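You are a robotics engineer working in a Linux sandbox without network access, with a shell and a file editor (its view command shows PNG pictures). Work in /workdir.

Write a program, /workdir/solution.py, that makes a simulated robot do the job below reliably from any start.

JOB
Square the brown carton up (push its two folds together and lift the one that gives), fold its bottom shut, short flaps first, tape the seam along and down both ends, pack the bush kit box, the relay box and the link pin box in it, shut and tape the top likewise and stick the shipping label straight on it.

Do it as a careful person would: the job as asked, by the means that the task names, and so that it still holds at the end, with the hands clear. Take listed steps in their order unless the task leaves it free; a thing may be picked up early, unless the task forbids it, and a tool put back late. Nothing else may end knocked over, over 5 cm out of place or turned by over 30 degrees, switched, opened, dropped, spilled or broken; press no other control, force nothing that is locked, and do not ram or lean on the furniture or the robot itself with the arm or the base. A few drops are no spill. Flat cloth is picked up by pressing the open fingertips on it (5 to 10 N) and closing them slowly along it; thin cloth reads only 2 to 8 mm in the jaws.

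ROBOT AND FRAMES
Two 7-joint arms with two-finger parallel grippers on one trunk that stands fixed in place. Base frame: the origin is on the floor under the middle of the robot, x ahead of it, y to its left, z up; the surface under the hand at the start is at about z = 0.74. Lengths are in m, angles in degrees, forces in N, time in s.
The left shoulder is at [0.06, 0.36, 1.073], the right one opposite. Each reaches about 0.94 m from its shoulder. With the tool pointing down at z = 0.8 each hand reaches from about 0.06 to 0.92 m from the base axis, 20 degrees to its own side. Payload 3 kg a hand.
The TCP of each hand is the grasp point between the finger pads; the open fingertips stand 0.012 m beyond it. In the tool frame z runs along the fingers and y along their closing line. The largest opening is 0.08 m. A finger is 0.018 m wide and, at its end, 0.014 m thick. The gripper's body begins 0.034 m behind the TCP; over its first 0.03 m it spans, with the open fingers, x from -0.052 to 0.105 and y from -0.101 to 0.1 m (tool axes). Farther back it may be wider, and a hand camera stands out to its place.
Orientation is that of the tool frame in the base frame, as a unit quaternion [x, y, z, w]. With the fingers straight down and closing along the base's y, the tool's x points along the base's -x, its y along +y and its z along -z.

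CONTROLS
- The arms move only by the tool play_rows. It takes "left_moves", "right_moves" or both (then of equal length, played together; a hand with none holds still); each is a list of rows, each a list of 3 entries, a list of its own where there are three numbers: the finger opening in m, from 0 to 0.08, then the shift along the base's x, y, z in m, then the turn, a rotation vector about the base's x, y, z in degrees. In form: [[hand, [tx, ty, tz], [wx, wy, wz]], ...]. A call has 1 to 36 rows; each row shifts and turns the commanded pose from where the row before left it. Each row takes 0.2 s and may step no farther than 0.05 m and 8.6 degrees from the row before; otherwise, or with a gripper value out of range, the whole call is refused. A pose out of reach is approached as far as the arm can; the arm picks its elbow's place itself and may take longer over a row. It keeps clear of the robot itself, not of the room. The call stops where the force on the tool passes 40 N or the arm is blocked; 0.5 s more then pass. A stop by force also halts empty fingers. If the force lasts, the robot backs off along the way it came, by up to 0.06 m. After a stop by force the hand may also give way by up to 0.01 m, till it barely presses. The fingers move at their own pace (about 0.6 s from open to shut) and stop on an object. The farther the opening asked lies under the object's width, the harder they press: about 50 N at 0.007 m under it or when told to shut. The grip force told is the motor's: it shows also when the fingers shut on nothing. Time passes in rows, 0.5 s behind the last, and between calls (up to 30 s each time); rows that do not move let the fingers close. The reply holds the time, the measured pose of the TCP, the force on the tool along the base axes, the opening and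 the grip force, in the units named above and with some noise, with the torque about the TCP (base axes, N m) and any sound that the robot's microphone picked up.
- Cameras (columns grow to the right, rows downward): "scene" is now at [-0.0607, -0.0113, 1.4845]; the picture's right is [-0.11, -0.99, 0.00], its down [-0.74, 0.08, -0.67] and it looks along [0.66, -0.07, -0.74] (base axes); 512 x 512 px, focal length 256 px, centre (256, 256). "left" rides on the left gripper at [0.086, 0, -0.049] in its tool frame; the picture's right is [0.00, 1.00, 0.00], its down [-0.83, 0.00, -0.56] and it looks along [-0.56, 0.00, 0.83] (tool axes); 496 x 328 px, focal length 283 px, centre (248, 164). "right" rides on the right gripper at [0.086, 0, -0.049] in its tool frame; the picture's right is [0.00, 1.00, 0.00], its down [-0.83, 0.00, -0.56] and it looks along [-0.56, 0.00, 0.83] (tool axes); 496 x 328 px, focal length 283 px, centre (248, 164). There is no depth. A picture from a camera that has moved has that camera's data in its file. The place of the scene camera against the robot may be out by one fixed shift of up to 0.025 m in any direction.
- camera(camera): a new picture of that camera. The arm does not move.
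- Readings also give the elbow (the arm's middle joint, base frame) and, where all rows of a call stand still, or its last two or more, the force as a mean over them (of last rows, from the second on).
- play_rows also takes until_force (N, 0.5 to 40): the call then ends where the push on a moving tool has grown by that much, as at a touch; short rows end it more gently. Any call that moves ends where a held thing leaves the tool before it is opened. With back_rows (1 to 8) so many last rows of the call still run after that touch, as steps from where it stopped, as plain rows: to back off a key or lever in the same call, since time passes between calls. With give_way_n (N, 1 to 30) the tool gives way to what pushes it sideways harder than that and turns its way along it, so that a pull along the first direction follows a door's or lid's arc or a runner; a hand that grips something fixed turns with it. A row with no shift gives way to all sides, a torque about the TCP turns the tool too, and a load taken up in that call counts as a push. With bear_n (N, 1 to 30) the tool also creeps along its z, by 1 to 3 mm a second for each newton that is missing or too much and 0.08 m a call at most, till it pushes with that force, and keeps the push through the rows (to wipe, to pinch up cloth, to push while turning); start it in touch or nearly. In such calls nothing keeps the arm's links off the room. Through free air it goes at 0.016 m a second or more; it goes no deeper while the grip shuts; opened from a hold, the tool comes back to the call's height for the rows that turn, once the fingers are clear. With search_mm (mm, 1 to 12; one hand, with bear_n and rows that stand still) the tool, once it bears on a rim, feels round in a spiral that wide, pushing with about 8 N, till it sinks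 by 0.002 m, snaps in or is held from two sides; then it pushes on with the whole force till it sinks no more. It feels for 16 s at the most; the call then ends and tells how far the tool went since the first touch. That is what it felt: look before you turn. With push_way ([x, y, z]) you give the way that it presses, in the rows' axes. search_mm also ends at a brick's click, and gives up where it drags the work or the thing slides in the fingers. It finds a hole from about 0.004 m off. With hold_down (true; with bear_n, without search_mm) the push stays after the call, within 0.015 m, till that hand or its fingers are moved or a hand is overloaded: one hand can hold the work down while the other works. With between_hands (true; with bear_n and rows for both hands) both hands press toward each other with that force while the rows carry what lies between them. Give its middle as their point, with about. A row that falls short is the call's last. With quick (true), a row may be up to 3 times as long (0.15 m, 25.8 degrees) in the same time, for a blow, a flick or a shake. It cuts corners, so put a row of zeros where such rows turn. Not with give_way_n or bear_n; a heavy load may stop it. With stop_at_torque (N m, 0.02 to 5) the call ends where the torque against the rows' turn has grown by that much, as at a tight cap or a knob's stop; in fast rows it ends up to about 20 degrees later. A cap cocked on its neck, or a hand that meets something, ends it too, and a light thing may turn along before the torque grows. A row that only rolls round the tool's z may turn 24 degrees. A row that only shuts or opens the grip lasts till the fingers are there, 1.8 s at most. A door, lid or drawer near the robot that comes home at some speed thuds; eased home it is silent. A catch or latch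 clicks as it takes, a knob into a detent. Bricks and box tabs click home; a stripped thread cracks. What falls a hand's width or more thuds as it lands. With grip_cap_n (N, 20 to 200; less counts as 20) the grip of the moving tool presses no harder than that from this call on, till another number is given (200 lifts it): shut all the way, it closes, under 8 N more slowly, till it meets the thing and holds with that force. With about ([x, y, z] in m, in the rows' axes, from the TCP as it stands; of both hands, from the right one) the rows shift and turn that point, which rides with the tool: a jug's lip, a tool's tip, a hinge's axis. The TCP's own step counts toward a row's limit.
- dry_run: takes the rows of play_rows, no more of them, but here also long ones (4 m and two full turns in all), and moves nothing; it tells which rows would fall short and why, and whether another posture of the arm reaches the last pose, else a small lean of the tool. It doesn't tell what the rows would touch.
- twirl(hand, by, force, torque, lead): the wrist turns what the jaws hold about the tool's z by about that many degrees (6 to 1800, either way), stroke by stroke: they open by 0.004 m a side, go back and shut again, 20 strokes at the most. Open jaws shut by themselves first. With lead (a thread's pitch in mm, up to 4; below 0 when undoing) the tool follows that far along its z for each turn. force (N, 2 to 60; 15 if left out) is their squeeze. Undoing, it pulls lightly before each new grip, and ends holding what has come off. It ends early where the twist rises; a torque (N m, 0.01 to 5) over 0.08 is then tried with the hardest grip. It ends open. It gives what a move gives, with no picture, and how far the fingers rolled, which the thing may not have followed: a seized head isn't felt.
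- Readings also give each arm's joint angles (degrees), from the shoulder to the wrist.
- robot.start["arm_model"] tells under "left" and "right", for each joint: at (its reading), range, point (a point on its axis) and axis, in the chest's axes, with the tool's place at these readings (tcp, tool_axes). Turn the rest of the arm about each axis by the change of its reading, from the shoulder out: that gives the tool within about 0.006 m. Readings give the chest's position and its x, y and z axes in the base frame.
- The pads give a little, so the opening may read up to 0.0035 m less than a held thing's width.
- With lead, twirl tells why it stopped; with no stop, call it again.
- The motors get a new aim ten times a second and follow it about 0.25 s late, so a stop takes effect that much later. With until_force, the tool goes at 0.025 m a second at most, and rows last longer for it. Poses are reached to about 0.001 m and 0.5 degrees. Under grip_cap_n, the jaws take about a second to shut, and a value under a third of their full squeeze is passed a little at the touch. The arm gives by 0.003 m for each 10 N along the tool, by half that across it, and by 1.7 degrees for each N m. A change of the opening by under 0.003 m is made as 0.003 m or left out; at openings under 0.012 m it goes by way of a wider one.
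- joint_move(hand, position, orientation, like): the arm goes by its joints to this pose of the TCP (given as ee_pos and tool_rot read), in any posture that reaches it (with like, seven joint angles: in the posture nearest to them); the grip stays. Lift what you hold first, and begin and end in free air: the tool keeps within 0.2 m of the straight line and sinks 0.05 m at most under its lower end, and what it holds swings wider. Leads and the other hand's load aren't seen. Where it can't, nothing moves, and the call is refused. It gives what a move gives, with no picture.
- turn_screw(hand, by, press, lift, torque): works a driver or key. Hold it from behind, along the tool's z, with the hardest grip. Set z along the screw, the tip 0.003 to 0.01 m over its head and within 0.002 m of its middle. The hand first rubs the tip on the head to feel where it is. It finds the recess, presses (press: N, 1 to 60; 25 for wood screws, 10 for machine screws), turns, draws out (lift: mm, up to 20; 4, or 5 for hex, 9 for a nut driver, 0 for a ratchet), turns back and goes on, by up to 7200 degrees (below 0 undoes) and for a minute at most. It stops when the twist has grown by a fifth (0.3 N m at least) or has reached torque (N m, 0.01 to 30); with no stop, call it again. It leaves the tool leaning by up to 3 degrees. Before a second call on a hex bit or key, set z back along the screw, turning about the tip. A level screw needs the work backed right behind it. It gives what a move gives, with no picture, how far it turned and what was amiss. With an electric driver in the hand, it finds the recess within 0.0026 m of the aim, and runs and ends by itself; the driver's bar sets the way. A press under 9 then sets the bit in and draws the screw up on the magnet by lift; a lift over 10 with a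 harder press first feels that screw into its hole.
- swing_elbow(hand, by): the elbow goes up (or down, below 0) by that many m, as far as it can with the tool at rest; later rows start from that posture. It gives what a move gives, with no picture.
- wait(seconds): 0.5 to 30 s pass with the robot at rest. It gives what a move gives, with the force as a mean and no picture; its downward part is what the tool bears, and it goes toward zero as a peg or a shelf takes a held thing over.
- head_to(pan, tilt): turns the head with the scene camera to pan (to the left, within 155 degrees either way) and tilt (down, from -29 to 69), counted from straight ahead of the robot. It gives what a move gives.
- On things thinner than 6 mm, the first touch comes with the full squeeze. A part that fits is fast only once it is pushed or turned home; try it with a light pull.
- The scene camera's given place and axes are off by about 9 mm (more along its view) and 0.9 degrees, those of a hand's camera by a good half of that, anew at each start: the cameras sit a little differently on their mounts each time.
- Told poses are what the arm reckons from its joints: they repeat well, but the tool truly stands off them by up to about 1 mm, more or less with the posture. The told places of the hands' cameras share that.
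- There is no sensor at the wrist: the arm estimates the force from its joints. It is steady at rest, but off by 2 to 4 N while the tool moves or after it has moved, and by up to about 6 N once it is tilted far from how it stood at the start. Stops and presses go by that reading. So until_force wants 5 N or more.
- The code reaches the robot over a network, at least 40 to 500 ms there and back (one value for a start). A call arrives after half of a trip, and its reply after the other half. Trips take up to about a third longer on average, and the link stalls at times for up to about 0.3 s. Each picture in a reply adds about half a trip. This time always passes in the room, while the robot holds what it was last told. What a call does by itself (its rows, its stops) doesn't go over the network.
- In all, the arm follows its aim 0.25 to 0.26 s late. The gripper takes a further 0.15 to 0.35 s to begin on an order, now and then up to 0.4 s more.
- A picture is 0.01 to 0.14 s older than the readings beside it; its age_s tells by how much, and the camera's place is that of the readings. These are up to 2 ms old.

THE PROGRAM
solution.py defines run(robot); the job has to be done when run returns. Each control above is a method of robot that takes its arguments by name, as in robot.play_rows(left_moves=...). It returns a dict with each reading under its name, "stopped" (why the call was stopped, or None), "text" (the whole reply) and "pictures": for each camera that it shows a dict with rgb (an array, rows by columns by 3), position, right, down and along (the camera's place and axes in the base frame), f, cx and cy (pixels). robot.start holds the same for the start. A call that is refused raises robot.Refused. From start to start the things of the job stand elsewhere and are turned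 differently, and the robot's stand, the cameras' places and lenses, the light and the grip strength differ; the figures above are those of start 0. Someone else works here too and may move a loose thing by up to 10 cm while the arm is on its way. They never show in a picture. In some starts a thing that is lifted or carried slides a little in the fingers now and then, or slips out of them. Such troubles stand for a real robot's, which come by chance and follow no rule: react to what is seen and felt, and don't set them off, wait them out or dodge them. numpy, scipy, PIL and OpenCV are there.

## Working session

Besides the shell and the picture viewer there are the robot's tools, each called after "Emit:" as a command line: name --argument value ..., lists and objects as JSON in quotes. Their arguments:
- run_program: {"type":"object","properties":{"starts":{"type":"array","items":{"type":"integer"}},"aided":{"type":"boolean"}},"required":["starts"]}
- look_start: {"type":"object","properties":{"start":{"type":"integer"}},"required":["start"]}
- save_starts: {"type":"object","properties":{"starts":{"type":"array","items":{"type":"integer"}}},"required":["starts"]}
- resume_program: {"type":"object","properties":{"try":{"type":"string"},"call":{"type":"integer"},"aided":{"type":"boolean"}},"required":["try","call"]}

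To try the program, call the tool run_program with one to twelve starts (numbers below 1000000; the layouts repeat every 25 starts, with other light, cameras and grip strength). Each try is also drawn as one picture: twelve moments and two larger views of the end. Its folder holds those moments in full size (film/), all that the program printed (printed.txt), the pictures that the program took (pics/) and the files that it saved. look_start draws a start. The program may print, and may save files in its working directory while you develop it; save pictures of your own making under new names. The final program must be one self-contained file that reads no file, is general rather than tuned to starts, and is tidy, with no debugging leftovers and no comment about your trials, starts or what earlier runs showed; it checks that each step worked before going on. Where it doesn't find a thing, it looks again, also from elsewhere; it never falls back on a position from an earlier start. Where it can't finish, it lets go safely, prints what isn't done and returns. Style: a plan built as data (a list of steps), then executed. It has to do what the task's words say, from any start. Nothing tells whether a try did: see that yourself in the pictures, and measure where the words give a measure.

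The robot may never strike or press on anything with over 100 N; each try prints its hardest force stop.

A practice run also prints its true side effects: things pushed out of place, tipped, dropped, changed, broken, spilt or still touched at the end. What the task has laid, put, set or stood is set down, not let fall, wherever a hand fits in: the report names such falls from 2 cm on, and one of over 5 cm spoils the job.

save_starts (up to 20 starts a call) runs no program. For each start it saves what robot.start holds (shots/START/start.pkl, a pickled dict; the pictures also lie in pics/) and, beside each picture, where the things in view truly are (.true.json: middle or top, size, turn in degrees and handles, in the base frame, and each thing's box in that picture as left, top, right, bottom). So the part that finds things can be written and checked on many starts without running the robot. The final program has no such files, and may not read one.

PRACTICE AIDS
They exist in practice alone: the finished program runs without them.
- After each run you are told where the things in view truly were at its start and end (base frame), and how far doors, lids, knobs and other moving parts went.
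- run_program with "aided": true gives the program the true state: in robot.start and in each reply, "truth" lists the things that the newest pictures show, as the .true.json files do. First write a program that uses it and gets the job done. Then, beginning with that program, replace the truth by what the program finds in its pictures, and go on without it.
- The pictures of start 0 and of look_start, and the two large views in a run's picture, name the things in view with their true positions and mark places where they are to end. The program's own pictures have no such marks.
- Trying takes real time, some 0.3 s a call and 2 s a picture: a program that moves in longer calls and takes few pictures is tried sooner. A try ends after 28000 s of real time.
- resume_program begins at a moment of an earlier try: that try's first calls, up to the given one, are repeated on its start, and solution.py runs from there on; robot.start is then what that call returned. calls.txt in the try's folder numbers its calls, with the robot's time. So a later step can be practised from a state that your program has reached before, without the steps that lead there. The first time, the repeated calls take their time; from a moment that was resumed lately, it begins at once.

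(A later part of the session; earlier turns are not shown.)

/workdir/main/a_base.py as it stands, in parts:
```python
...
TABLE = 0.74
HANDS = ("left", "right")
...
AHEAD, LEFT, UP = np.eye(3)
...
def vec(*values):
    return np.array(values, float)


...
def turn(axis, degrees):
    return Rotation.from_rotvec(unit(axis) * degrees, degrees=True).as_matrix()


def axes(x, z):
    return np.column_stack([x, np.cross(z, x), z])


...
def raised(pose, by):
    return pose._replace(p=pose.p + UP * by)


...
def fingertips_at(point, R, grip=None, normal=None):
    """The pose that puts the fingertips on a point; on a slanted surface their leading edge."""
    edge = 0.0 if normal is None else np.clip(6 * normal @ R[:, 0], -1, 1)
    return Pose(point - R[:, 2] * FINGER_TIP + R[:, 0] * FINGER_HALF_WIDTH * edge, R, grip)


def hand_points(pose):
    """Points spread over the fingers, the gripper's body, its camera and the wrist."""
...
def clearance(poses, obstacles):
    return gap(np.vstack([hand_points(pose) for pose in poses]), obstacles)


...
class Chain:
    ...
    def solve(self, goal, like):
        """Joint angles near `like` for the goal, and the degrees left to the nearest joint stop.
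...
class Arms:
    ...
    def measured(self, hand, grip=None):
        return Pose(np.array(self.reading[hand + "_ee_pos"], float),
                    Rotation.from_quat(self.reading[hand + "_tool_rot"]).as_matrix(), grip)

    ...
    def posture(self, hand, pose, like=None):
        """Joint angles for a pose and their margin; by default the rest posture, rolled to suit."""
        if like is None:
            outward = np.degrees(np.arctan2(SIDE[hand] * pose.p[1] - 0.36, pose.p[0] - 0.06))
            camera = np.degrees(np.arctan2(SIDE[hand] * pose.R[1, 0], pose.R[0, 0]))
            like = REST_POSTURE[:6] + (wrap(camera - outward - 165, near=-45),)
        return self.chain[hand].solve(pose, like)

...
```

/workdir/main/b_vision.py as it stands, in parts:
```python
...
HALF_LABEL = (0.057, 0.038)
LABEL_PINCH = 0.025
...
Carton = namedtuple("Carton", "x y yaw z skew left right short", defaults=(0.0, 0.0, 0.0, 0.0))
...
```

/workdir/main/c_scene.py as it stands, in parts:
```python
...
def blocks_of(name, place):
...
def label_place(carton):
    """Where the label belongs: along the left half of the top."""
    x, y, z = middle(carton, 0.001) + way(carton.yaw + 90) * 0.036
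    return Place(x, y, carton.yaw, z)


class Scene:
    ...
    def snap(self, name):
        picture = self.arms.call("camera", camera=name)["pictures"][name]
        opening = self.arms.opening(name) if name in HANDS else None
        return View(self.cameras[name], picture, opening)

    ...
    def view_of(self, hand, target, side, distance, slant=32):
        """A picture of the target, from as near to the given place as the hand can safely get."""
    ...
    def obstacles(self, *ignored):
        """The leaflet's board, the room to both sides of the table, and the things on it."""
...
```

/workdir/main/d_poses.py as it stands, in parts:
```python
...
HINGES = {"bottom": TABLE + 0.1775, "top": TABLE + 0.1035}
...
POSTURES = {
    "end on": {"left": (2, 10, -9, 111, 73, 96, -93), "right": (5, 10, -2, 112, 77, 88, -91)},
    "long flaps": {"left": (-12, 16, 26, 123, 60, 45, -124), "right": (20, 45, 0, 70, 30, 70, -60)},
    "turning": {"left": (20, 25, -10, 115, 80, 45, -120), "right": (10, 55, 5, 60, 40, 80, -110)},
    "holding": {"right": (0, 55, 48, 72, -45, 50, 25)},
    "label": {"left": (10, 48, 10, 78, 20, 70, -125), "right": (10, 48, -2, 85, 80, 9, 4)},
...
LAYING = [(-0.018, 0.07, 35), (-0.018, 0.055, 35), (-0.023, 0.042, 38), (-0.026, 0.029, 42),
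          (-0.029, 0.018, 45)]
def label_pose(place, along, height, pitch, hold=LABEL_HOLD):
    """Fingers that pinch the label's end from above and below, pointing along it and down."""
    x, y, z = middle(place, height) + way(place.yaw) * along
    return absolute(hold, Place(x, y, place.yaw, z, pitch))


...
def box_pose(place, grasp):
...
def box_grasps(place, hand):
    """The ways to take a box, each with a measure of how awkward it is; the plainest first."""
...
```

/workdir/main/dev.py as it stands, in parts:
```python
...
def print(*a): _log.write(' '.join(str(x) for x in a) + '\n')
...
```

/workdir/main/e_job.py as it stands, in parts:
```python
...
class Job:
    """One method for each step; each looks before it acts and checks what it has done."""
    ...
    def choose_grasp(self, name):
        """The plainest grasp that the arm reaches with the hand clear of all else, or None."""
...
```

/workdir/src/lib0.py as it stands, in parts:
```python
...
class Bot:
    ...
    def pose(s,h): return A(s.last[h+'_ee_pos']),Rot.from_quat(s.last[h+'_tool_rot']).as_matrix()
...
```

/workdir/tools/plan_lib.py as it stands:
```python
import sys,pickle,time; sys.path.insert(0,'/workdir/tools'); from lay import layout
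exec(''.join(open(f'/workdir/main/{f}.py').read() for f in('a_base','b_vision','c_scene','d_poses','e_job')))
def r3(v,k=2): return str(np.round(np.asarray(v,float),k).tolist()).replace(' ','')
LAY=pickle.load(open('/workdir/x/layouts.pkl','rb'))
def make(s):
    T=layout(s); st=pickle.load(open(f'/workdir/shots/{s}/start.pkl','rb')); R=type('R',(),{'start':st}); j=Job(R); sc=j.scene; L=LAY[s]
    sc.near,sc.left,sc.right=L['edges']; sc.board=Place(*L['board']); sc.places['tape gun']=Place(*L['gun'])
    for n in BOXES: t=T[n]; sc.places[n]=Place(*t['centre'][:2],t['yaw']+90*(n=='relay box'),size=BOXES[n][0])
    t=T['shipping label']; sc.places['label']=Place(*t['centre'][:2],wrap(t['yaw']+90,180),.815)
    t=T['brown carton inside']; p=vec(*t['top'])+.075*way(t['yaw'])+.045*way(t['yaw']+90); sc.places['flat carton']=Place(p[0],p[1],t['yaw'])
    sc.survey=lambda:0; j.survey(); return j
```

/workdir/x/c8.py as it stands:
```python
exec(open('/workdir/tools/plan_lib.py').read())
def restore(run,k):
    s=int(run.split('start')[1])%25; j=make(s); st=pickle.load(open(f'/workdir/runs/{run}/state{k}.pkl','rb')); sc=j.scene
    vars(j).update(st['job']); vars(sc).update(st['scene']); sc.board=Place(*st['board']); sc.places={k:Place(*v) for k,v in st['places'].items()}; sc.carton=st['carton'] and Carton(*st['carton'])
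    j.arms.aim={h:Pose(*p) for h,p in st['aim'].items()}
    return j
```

View /workdir/view/a.png

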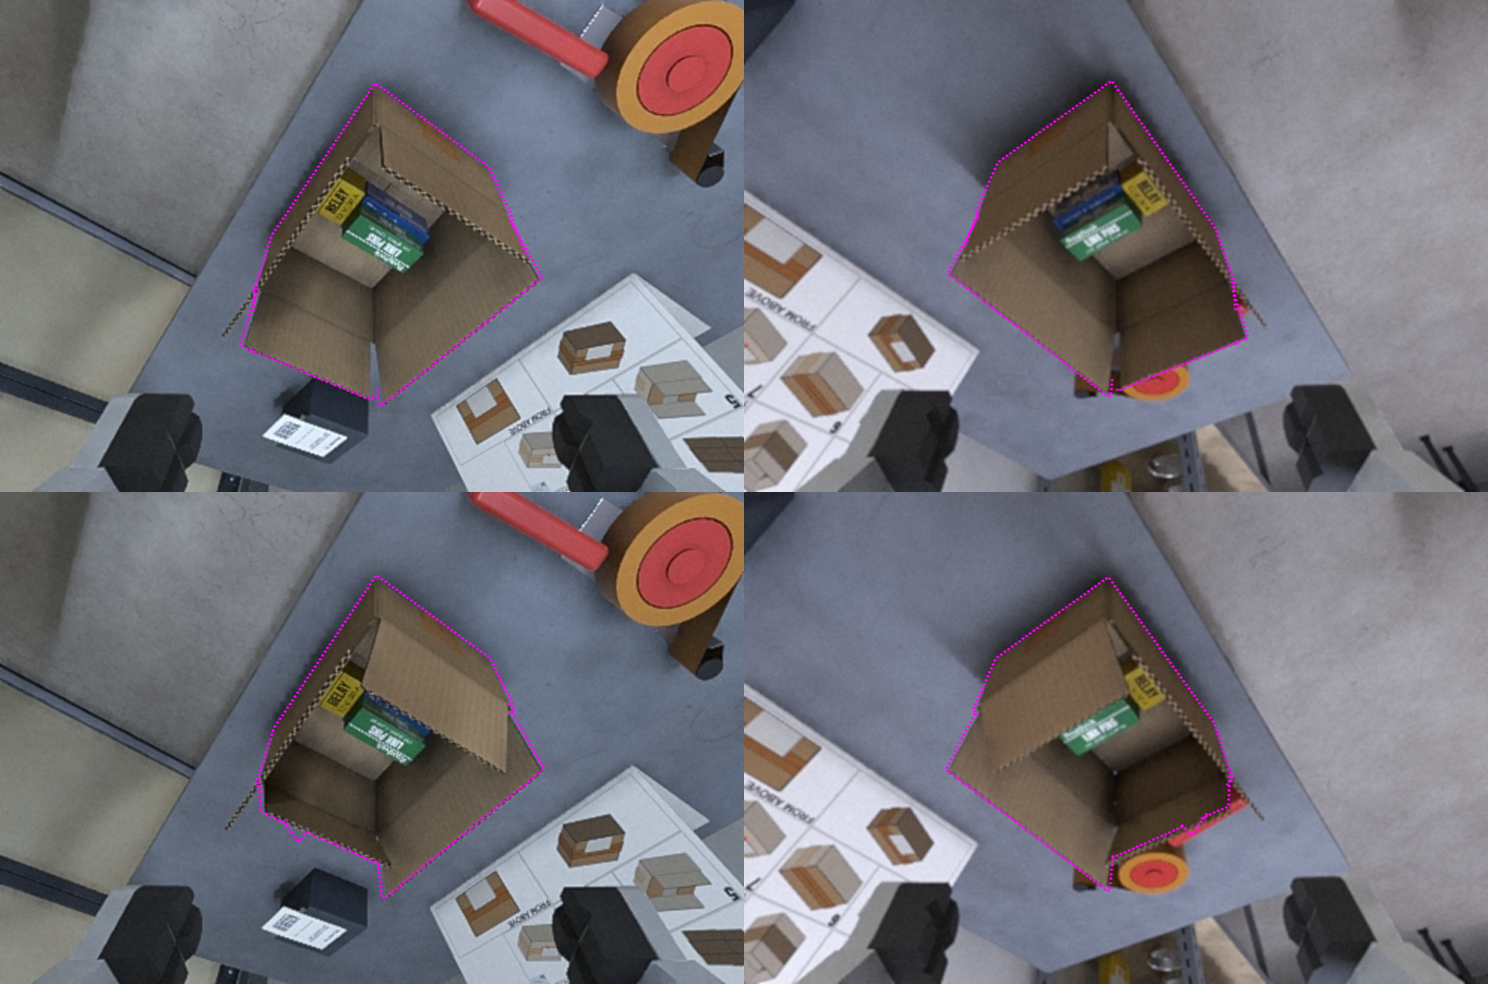

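```bash
cd /workdir && cat > x/lab1.py <<'E'
exec(open('/workdir/tools/plan_lib.py').read())
PATH=[(-0.035,0.04,.06),(-0.015,0.009,.06),(LABEL_PINCH,0.009,.06),(0.005,0.016,0),(-0.03,0.026,0),(-0.08,0.04,0),(-0.09,0.09,0)]
for s in range(25):
    j=make(s); sc=j.scene; L=sc.places['label']; C=Carton(*j.site[:2],25,HINGES['top'],0,90,90,90)
    P=[label_pose(L,a-HALF_LABEL[0],h,45)._replace(grip=g) for a,h,g in PATH]
    F=[p._replace(R=p.R@np.diag([-1,-1,1])) for p in P]
    q=POSTURES['label']['right']; out=[]
    for p in P: q,m=j.arms.chain['right'].solve(p,q); out.append(m)
    print(s,r3(L[:3]),r3(j.site[:2]),'clear %.3f flipped %.3f'%(clearance(P,blocks_of('carton',C)),clearance(F,blocks_of('carton',C))),'margin',int(min(out)),np.round(q).astype(int))
print(np.degrees(j.arms.chain['right'].low).round(),np.degrees(j.arms.chain['right'].high).round())
E
python x/lab1.py
```

```text
0 [0.93,-0.28,19.0] [0.68,0.04] clear 0.186 flipped 0.238 margin 37 [  0  35   8 101  88   5  -9]
1 [0.8,-0.26,10.0] [0.68,0.04] clear 0.102 flipped 0.155 margin 12 [ 30  20 -18 120 147   5 -51]
2 [0.82,-0.31,-27.0] [0.66,0.03] clear 0.063 flipped 0.063 margin -1 [ 40  40 -15  99 118 -31  20]
3 [0.76,-0.36,-17.0] [0.66,0.03] clear 0.114 flipped 0.159 margin 0 [ 70  34 -58 122 161  -3 -28]
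4 [0.8,-0.29,20.0] [0.66,0.03] clear 0.152 flipped 0.208 margin 34 [ -2  17   7 124 120  10 -43]
5 [0.85,-0.29,-22.0] [0.66,0.03] clear 0.070 flipped 0.070 margin -1 [ 40  41 -17  95 121 -27  12]
6 [0.87,-0.23,25.0] [0.63,0.05] clear 0.169 flipped 0.224 margin 37 [ -5  28  16 111 100   6 -26]
7 [0.89,-0.31,-30.0] [0.66,0.03] clear 0.065 flipped 0.065 margin 9 [ 77  69 -68 108  62  19 107]
8 [0.8,-0.4,-22.0] [0.63,0.02] clear 0.150 flipped 0.168 margin 11 [ 57  38 -48 113 150  -7 -15]
9 [0.82,-0.48,0.0] [0.64,0.02] clear 0.276 flipped 0.326 margin 27 [ -3  22  -3 117 128   6 -42]
10 [0.88,-0.2,22.0] [0.66,0.03] clear 0.103 flipped 0.155 margin 30 [ -5  32  22 104 108  -3 -32]
11 [0.88,-0.24,-26.0] [0.66,0.03] clear 0.023 flipped 0.023 margin 8 [ 81  70 -68 107  61  20 108]
12 [0.71,-0.31,13.0] [0.66,0.05] clear 0.149 flipped 0.204 margin 11 [ 16   5 -11 140 147  11 -62]
13 [0.84,-0.26,-16.0] [0.66,0.03] clear 0.056 flipped 0.066 margin 3 [ 42  37 -15 105 105 -24  26]
14 [0.75,-0.28,19.0] [0.65,0.04] clear 0.134 flipped 0.189 margin 23 [  7  11   0 133 132  12 -52]
15 [0.88,-0.23,-15.0] [0.66,0.03] clear 0.042 flipped 0.042 margin -1 [ 38  43 -12  90 121 -26   5]
16 [0.84,-0.27,-20.0] [0.66,0.03] clear 0.062 flipped 0.063 margin 0 [ 38  38 -11 101 109 -28  22]
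17 [0.84,-0.3,-14.0] [0.63,0.01] clear 0.087 flipped 0.093 margin 14 [ 55  39 -38 107 129 -10   3]
18 [0.71,-0.25,-2.0] [0.64,0.1] clear 0.115 flipped 0.169 margin 0 [ 90  28 -67 133 162   4 -35]
19 [0.76,-0.28,-16.0] [0.64,0.03] clear 0.051 flipped 0.085 margin 0 [ 77  38 -56 117 161  -8 -20]
20 [0.87,-0.14,-31.0] [0.66,0.03] clear -0.035 flipped -0.035 margin -1 [ 88  99 -90  93  77  51 119]
21 [0.8,-0.39,0.0] [0.66,-0.0] clear 0.163 flipped 0.216 margin 11 [ 23  18 -22 123 148   6 -52]
22 [0.88,-0.31,-26.0] [0.65,0.03] clear 0.080 flipped 0.080 margin -1 [ 38  49 -22  80 141 -30  -6]
23 [0.82,-0.2,-23.0] [0.63,-0.04] clear -0.035 flipped -0.035 margin -1 [ 56  49 -31  84 149 -32  -4]
24 [0.87,-0.17,-27.0] [0.66,0.03] clear -0.023 flipped -0.023 margin -1 [ 89  84 -77 102  67  34 117]
[-164.  -99. -164.    6. -164.  -33. -209.] [164.  99. 164. 174. 164. 179. 119.]
```

```bash
cd /workdir && cat > x/lab2.py <<'E'
exec(open('/workdir/tools/plan_lib.py').read())
J={s:make(s) for s in range(25)}
for psi,pitch in ((25,45),(35,45),(45,45)):
  H=fingertips_at(np.zeros(3),turn(UP,psi)@axes(LEFT,AHEAD)); print('psi',psi)
  PATH=[(-0.025,0.04,.06),(-0.015,0.009,.06),(0.022,0.009,.06),(0.005,0.016,0),(-0.03,0.026,0),(-0.08,0.04,0),(-0.09,0.09,0)]
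  rows=[]
  for s,j in J.items():
    sc=j.scene; L=sc.places['label']; C=Carton(*j.site[:2],25,HINGES['top'],0,90,90,90)
    P=[label_pose(L,a-HALF_LABEL[0],h,pitch,H)._replace(grip=g) for a,h,g in PATH]
    G=label_place(C); Q=[label_pose(G,*st,H) for st in [(-0.018,0.11,45)]+LAYING+[(-.1,.04,45)]]
    q=(10,45,0,85,80,35,-20); out=[]; q6=[]
    for p in P+Q: q,m=j.arms.chain['right'].solve(p,q); out.append(m); q6.append(q[5])
    rows.append('%d:c%.0f m%d q%d/%d'%(s,clearance(P,blocks_of('carton',C))*1e3,min(out),min(q6[:7]),min(q6[7:])))
  print(' '.join(rows), 'low',min(hand_points(p)[:,2].min() for p in P))
E
python x/lab2.py
```

```text
psi 25
0:c220 m33 q41/11 1:c134 m32 q27/7 2:c93 m0 q4/14 3:c144 m12 q15/6 4:c186 m29 q39/10 5:c99 m3 q2/5 6:c202 m22 q41/8 7:c96 m2 q-7/9 8:c171 m12 q12/8 9:c307 m26 q36/9 10:c136 m29 q36/11 11:c51 m2 q-7/9 12:c189 m27 q34/6 13:c77 m7 q5/5 14:c169 m26 q36/8 15:c72 m13 q0/5 16:c80 m1 q3/5 17:c108 m18 q8/8 18:c148 m19 q20/-7 19:c78 m-1 q12/6 20:c-29 m2 q-24/11 21:c200 m31 q29/11 22:c118 m4 q-2/7 23:c-29 m0 q1/21 24:c-13 m0 q-12/11 low 0.7728545864108335
psi 35
0:c239 m29 q54/24 1:c153 m47 q40/21 2:c101 m3 q13/18 3:c162 m28 q26/20 4:c205 m46 q51/23 5:c108 m16 q13/18 6:c221 m39 q54/22 7:c114 m5 q5/17 8:c181 m28 q22/21 9:c325 m43 q48/23 10:c155 m40 q49/24 11:c66 m4 q4/17 12:c209 m32 q46/20 13:c89 m22 q16/18 14:c189 m41 q49/22 15:c83 m26 q13/18 16:c90 m15 q14/18 17:c119 m32 q20/22 18:c167 m30 q31/12 19:c96 m16 q22/20 20:c-29 m0 q-3/29 21:c217 m44 q41/25 22:c128 m13 q9/18 23:c-29 m-1 q10/29 24:c-7 m0 q1/26 low 0.7669076030380645
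psi 45
0:c258 m-1 q58/25 1:c173 m50 q52/35 2:c110 m18 q24/31 3:c182 m36 q38/32 4:c225 m50 q64/36 5:c119 m29 q24/32 6:c241 m34 q67/35 7:c120 m17 q17/30 8:c194 m40 q35/33 9:c344 m46 q61/36 10:c174 m34 q61/37 11:c72 m16 q17/30 12:c231 m36 q58/33 13:c100 m35 q27/32 14:c210 m47 q61/35 15:c95 m38 q25/32 16:c101 m29 q25/32 17:c132 m43 q32/35 18:c187 m29 q43/26 19:c115 m30 q33/32 20:c-29 m-1 q8/41 21:c235 m47 q53/37 22:c136 m26 q21/31 23:c-22 m11 q20/38 24:c-0 m2 q12/29 low 0.7604608947565991
```

```bash
cd /workdir && cat > x/lab2.py <<'E'
exec(open('/workdir/tools/plan_lib.py').read())
J={s:make(s) for s in range(25)}
for psi,pitch in ((40,45),):
  H=fingertips_at(np.zeros(3),turn(UP,psi)@axes(LEFT,AHEAD)); print('psi',psi)
  PATH=[(0.0,0.05,.06),(0.0,0.009,.06),(0.022,0.009,.06),(0.005,0.02,0),(-0.01,0.06,0),(-0.02,0.13,0)]
  rows=[]
  for s,j in J.items():
    sc=j.scene; L=sc.places['label']; C=Carton(*j.site[:2],25,HINGES['top'],0,90,90,90)
    P=[label_pose(L,a-HALF_LABEL[0],h,pitch,H)._replace(grip=g) for a,h,g in PATH]
    G=label_place(C); Q=[label_pose(G,*st,H) for st in [(-0.018,0.11,45)]+LAYING+[(-.1,.04,45)]]
    q=(10,45,0,85,60,35,20); out=[]; qs=[]
    for p in P+Q: q,m=j.arms.chain['right'].solve(p,q); out.append(m); qs.append(q)
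    print('%d:c%.0f m%d'%(s,clearance(P,blocks_of('carton',C))*1e3,min(out)),np.round(qs[2]).astype(int),np.round(qs[np.argmin(out)]).astype(int),np.argmin(out)) if s in(0,2,6,7,11,15,18,20,23,24) else 0
    if s in (20,23,24): print('   ',r3(j.site[:2]),[round(clearance(P,blocks_of('carton',C._replace(y=C.y+d))),3) for d in(.02,.04,.06,.08)],r3(sc.places['tape gun'][:3]),r3(sc.board[:3]),sc.near)
E
python x/lab2.py
```

```text
psi 40
0:c250 m24 [-6 74  4 45 62 60 15] [-6 74  4 45 62 60 15] 2
2:c150 m22 [ -1  44   7  96 137  19 -31] [  0  41   6 100 142  20 -34] 1
6:c231 m38 [-6 61  6 69 65 58  4] [-6 61  6 69 65 58  4] 2
7:c172 m27 [  1  54   8  78 130  11 -21] [  3  51   6  83 137  13 -26] 1
11:c117 m26 [  5  54   9  77 131  10 -22] [  7  51   7  82 138  12 -27] 1
15:c117 m45 [ -2  53  15  83 109  16 -13] [ -5  34  20  98 104  13  -4] 5
18:c176 m40 [ -8  31  14 120 113  35 -29] [-10  10  16 133 106  34 -14] 5
20:c25 m8 [ 27  60 -10  68 150   5 -18] [ 31  57 -14  73 156   7 -21] 1
    [0.66,0.03] [np.float64(0.042), np.float64(0.06), np.float64(0.078), np.float64(0.094)] [0.78,0.48,0.0] [1.04,0.09,0.55] 0.5327481832692091
23:c27 m16 [  9  46   6  91 143  16 -32] [ 10  43   5  96 147  18 -36] 1
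    [0.63,-0.04] [np.float64(0.043), np.float64(0.055), np.float64(0.07), np.float64(0.086)] [0.74,0.46,1.53] [0.93,0.1,17.79] 0.5300000000000001
24:c50 m12 [ 18  55  -1  75 145   8 -25] [ 21  52  -4  80 151  11 -28] 1
    [0.66,0.03] [np.float64(0.064), np.float64(0.08), np.float64(0.097), np.float64(0.114)] [0.74,0.46,2.0] [1.01,0.15,3.89] 0.5134784015719248
```

```bash
cd /workdir && sed -n '/^\[1\]/,/^\[5\]/p' runs/089_start6/log.txt | cut -c1-140; sed -n '/^\[14\]/,/^\[15\]/p' runs/089_start6/log.txt | cut -c1-140; cat > x/c8b.py <<'E'
exec(open('/workdir/x/c8.py').read())
for k in('3','16'):
  j=restore('089_start6',k); sc=j.scene; print({k:r3(v[:3],3) for k,v in sc.places.items()},sc.carton and r3(sc.carton),r3(sc.board[:3]))
  n='link pin box'; pl=sc.places[n]; obs=sc.obstacles(n); print(j.choose_grasp(n)); R=[]
  for hand in HANDS:
    for cost,g in box_grasps(pl,hand):
        if g.shift or g.depth<.02: continue
        p=box_pose(pl,g); room=min(clearance([p,raised(p,.04)],obs),hand_points(p)[:,2].min()-TABLE+.005)
        m=[j.arms.posture(hand,raised(p,up))[1] for up in(0,.1)]
        if m[0]>0: R.append((hand,r3(g[:3]),round(room,3),int(m[0]),int(m[1])))
  for r in sorted(R,key=lambda r:-r[2])[:6]: print('  ',r)
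E
python x/c8b.py
```

```text
[1] move the boxes out of the way #42 t75 real 53
   fit relay box [0.757,0.189] -65.4 q1.00 err 0.2 -0.6 -1.4
   down -0 mm [1,-1,1]
   fit bush kit box [0.618,-0.329] 89.4 q0.62 err -2.4 -1.1 -0.6
   fit bush kit box [0.623,-0.329] 90.2 q0.40 err 3.0 -1.0 0.2
   down -0 mm [-1,0,1]
[2] make room round the flat carton #64 t122 real 99
   fit flat carton [0.681,-0.09] -108.0 q0.98 err -0.4 -0.3 0.0
   fit flat carton [0.643,-0.084] -108.4 q0.97 err -0.4 -0.7 0.6
[3] move the boxes that it hemmed in #77 t152 real 123
[4] square the carton up #77 t152 real 130
   #84 STOP stopped in row 9 (left hand): the force on the tool passed its limit at 40 N (the readings [2,-2,2] [0,-1,4]
   fit carton [0.6697,0.0107] 50.5 z0.917 [-9,0,2,1] q0.80 | true [0.661,0.001,0.911] -129 b:0,0,0,0 t:0,0,0,0 w99
[5] turn the carton's ends to the hands #95 t204 real 183
[14] pack the relay box #256 t533 real 508
   fit relay box [0.66,0.541] -89.4 q1.00 err 0.2 0.9 -0.4
   held relay box [-6.6,0.1,-1.6] [0.0,9.0] q1.00
   held relay box [-0.5,0.1,-5.0] [0.0,-2.5] q0.93
   TROUBLE #266 the relay box has turned in the fingers @ pack:1797,require:20
Could not pack the relay box: the relay box has turned in the fingers
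   down -0 mm [0,-2,1]
   fit carton [0.6388,0.0398] -0.3 z0.844 [1,-46,-47,3] q0.77 | true [0.639,0.04,0.748] 0 b:90,90,89,89 t:-46,-45,0,0 w90
[14] pack the relay box #281 t580 real 543
   fit relay box [0.66,0.541] -89.8 q1.00 err 0.1 1.3 -0.8
   held relay box [-6.0,0.2,-1.1] [0.0,8.8] q1.00
   held relay box [0.1,0.2,-4.5] [0.0,-2.3] q0.94
   TROUBLE #299 the relay box has turned in the fingers @ pack:1797,require:20
Could not pack the relay box: the relay box has turned in the fingers
   down -0 mm [2,0,0]
   fit carton [0.6388,0.0397] -0.3 z0.844 [0,-46,-46,3] q0.77 | true [0.639,0.04,0.748] 0 b:90,90,89,89 t:-46,-45,0,0 w90
[14] pack the relay box #314 t638 real 586
   fit relay box [0.66,0.54] -90.0 q1.00 err 0.8 0.9 -1.0
   held relay box [-0.5,0.5,-4.7] [0.0,-2.1] q0.99
   held relay box [-0.0,0.1,-4.4] [0.0,-2.6] q0.93
   down -3 mm [2,-3,0]
[15] pack the bush kit box #340 t685 real 622
{'link pin box': '[0.892,0.07,-90.0]', 'label': '[0.871,-0.232,25.068]', 'tape gun': '[0.8,0.335,-3.974]', 'relay box': '[0.66,0.54,-90.0]', 'bush kit box': '[0.66,-0.51,-270.0]', 'flat carton': '[0.643,-0.084,-108.405]'} None [1.02,0.03,-2.92]
None
{'link pin box': '[0.892,0.07,-90.0]', 'label': '[0.871,-0.232,25.068]', 'tape gun': '[0.805,0.334,-3.867]'} [0.64,0.04,-0.27,0.84,0.32,-46.2,-46.49,3.13] [1.02,0.03,-2.92]
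None
```

```bash
cd /workdir && cat > x/ex8.py <<'E'
_pu = Job.pick_up
def pick_up(self, name, hand, pose, width, force):
    try: return _pu(self, name, hand, pose, width, force)
    except Trouble:
        print('   goal', r3(pose.p), 'now', r3(self.arms.measured(hand).p)); self.robot_shot = [self.scene.snap(c) for c in ('scene', hand)]
        self.scene.view_of('left', self.arms.measured(hand).p + vec(0.05, 0, 0.02), 150, 0.45, 60); raise
Job.pick_up = pick_up
E
tools/B from=089_start8:15r v=15 tries=1 last=15 extra=x/ex8.py
```

```text
resume 089_start8 call 303 | calls.txt: 391 692.8 s camera
```

Emit:
resume_program --try "089_start8" --call 303 --aided true

```text
start 8: the program ran to its end; ended at 582 s after 19 calls; force stops 0; side effects: none; picture: runs/090_start8/film.png
truly, at the start (base frame, m): brown carton middle [0.709, -0.05, 0.742], turned -91.0 degrees; bush kit box middle [0.67, -0.483, 0.758], turned 71.0 degrees; brown carton inside top [0.664, -0.05, 0.818], turned -91.0 degrees; relay box middle [0.59, 0.121, 0.758], turned -84.0 degrees; link pin box middle [0.777, 0.156, 0.755], turned -8.0 degrees; shipping label middle [0.802, -0.402, 0.815], turned -112.0 degrees; brown carton right bottom flap middle [0.621, -0.234, 0.744], turned to -0.0 degrees (shut 90.0, open 0.0); brown carton back bottom flap middle [0.617, -0.199, 0.751], turned to 0.0 degrees (shut 90.0, open 0.0); brown carton back wall middle [0.706, -0.2, 0.751], turned to 178.0 degrees (shut 90.0, open 0.0); red tape gun middle [0.709, 0.283, 0.769], turned 10.0 degrees; brown carton left bottom flap middle [0.624, -0.014, 0.748], turned to 0.0 degrees (shut 90.0, open 0.0); brown carton left wall middle [0.709, -0.015, 0.748], turned to 2.0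 degrees (shut 90.0, open 0.0); label feeder middle [0.826, -0.411, 0.777], turned -112.0 degrees; brown carton back top flap middle [0.795, -0.202, 0.751], turned to 0.0 degrees (shut 90.0, open 0.0); brown carton front bottom flap middle [0.62, -0.049, 0.742], turned to 0.0 degrees (shut 90.0, open 0.0); brown carton left top flap middle [0.794, -0.017, 0.748], turned to 0.0 degrees (shut 90.0, open 0.0)
truly, at the end (base frame, m): bush kit box middle [0.669, -0.407, 0.758], turned 73.0 degrees; link pin box middle [0.744, 0.482, 0.755], turned -90.0 degrees; shipping label middle [0.802, -0.402, 0.815], turned -112.0 degrees; label feeder middle [0.826, -0.411, 0.777], turned -112.0 degrees; brown carton back top flap middle [0.627, -0.141, 0.869], turned to -46.2 degrees (shut 90.0, open 0.0); brown carton left top flap middle [0.511, -0.041, 0.877], turned to -1.5 degrees (shut 90.0, open 0.0); brown carton back wall middle [0.626, -0.113, 0.792], turned to 89.5 degrees (shut 90.0, open 0.0); brown carton left wall middle [0.512, -0.041, 0.792], turned to 90.5 degrees (shut 90.0, open 0.0); brown carton right bottom flap middle [0.697, -0.033, 0.746], turned to 89.9 degrees (shut 90.0, open 0.0); brown carton right wall middle [0.736, -0.032, 0.792], turned to 90.5 degrees (shut 90.0, open 0.0); brown carton front top flap middle [0.62, 0.068, 0.87], turned to -46.1 degrees (shut 90.0, open 0.0)
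truly, parts that move: brown carton right bottom flap turns from 90 (shut) to 0 (open) degrees: -0 at the start, -0 to 93.6 on the way, 89.9 at the end; brown carton back bottom flap turns from 90 (shut) to 0 (open) degrees: 0 at the start, -0.5 to 90.3 on the way, 90.2 at the end; brown carton back wall turns from 90 (shut) to 0 (open) degrees: 178 at the start, 45 to 178 on the way, 89.5 at the end; brown carton left bottom flap turns from 90 (shut) to 0 (open) degrees: 0 at the start, 0 to 94.7 on the way, 89.9 at the end; brown carton left wall turns from 90 (shut) to 0 (open) degrees: 2 at the start, 2 to 135 on the way, 90.5 at the end; brown carton back top flap turns from 90 (shut) to 0 (open) degrees: 0 at the start, -46.4 to 3.1 on the way, -46.2 at the end; brown carton front bottom flap turns from 90 (shut) to 0 (open) degrees: 0 at the start, 0 to 90.3 on the way, 90.2 at the end; brown carton left top flap turns from 90 (shut) to 0 (open) degrees: 0 at the start, -3.8 to 0 on the way, -1.5 at the end
```

```bash
cd /workdir && cut -c1-150 runs/090_start8/log.txt | sed -n 1,16p; ls runs/090_start8/pics | tail -4; python - <<'E'
import cv2,glob,numpy as np
f=sorted(glob.glob('/workdir/runs/090_start8/pics/*.png'))[-2:]
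cv2.imwrite('/workdir/view/a.png',np.hstack([cv2.resize(cv2.imread(x),(744,492)) for x in f]))
E
```

```text
[15] pack the bush kit box #303 t558 real 0
   #304 join l [0.52,0.451,1.12] F[0,-1,-2] g0.080 q[-5,-16,-6,128,-1,67,-10]
   #305 join r [0.565,-0.036,1.054] F[3,0,-1] g0.080 q[21,15,11,100,3,74,31]
   #306 play r [0.565,-0.037,1.054] F[3,0,-1] g0.080 q[21,15,11,100,3,73,31]
   #308 join r [0.624,-0.096,1.055] F[0,1,-1] g0.080 q[16,17,12,98,-13,70,-57]
   #309 play r [0.624,-0.096,1.055] F[0,1,-1] g0.080 q[16,17,12,98,-13,70,-56]
   #311 join r [0.519,-0.451,1.121] F[0,2,1] g0.080 q[-4,-16,-7,128,-2,67,-10]
   #313 join r [0.669,-0.366,1.052] F[-1,2,-1] g0.080 q[0,11,0,107,0,62,90]
   #314 play r [0.669,-0.367,0.915] F[0,1,1] g0.080 q[2,22,-3,114,1,45,88]
   fit bush kit box [0.669,-0.407] 74.0 q0.80 err 0.2 -0.3 1.0
   #316 play r [0.669,-0.408,0.83] F[0,2,0] g0.074 q[-20,32,11,114,41,39,62]
   #317 play r [0.669,-0.409,0.78] F[0,2,1] g0.074 q[-20,39,11,112,43,35,58]
   goal [0.669,-0.409,0.775] now [0.669,-0.409,0.78]
   #320 join l [0.467,-0.263,1.056] F[1,-1,-1] g0.080 q[39,26,23,94,-36,41,51]
   #321 play l [0.467,-0.264,1.023] F[1,-2,-2] g0.080 q[40,28,22,96,-38,38,53]
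   TROUBLE #322 the fingers met something @ pack:1790,pick_up:2079
364_right.json
364_right.png
367_left.json
367_left.png
```

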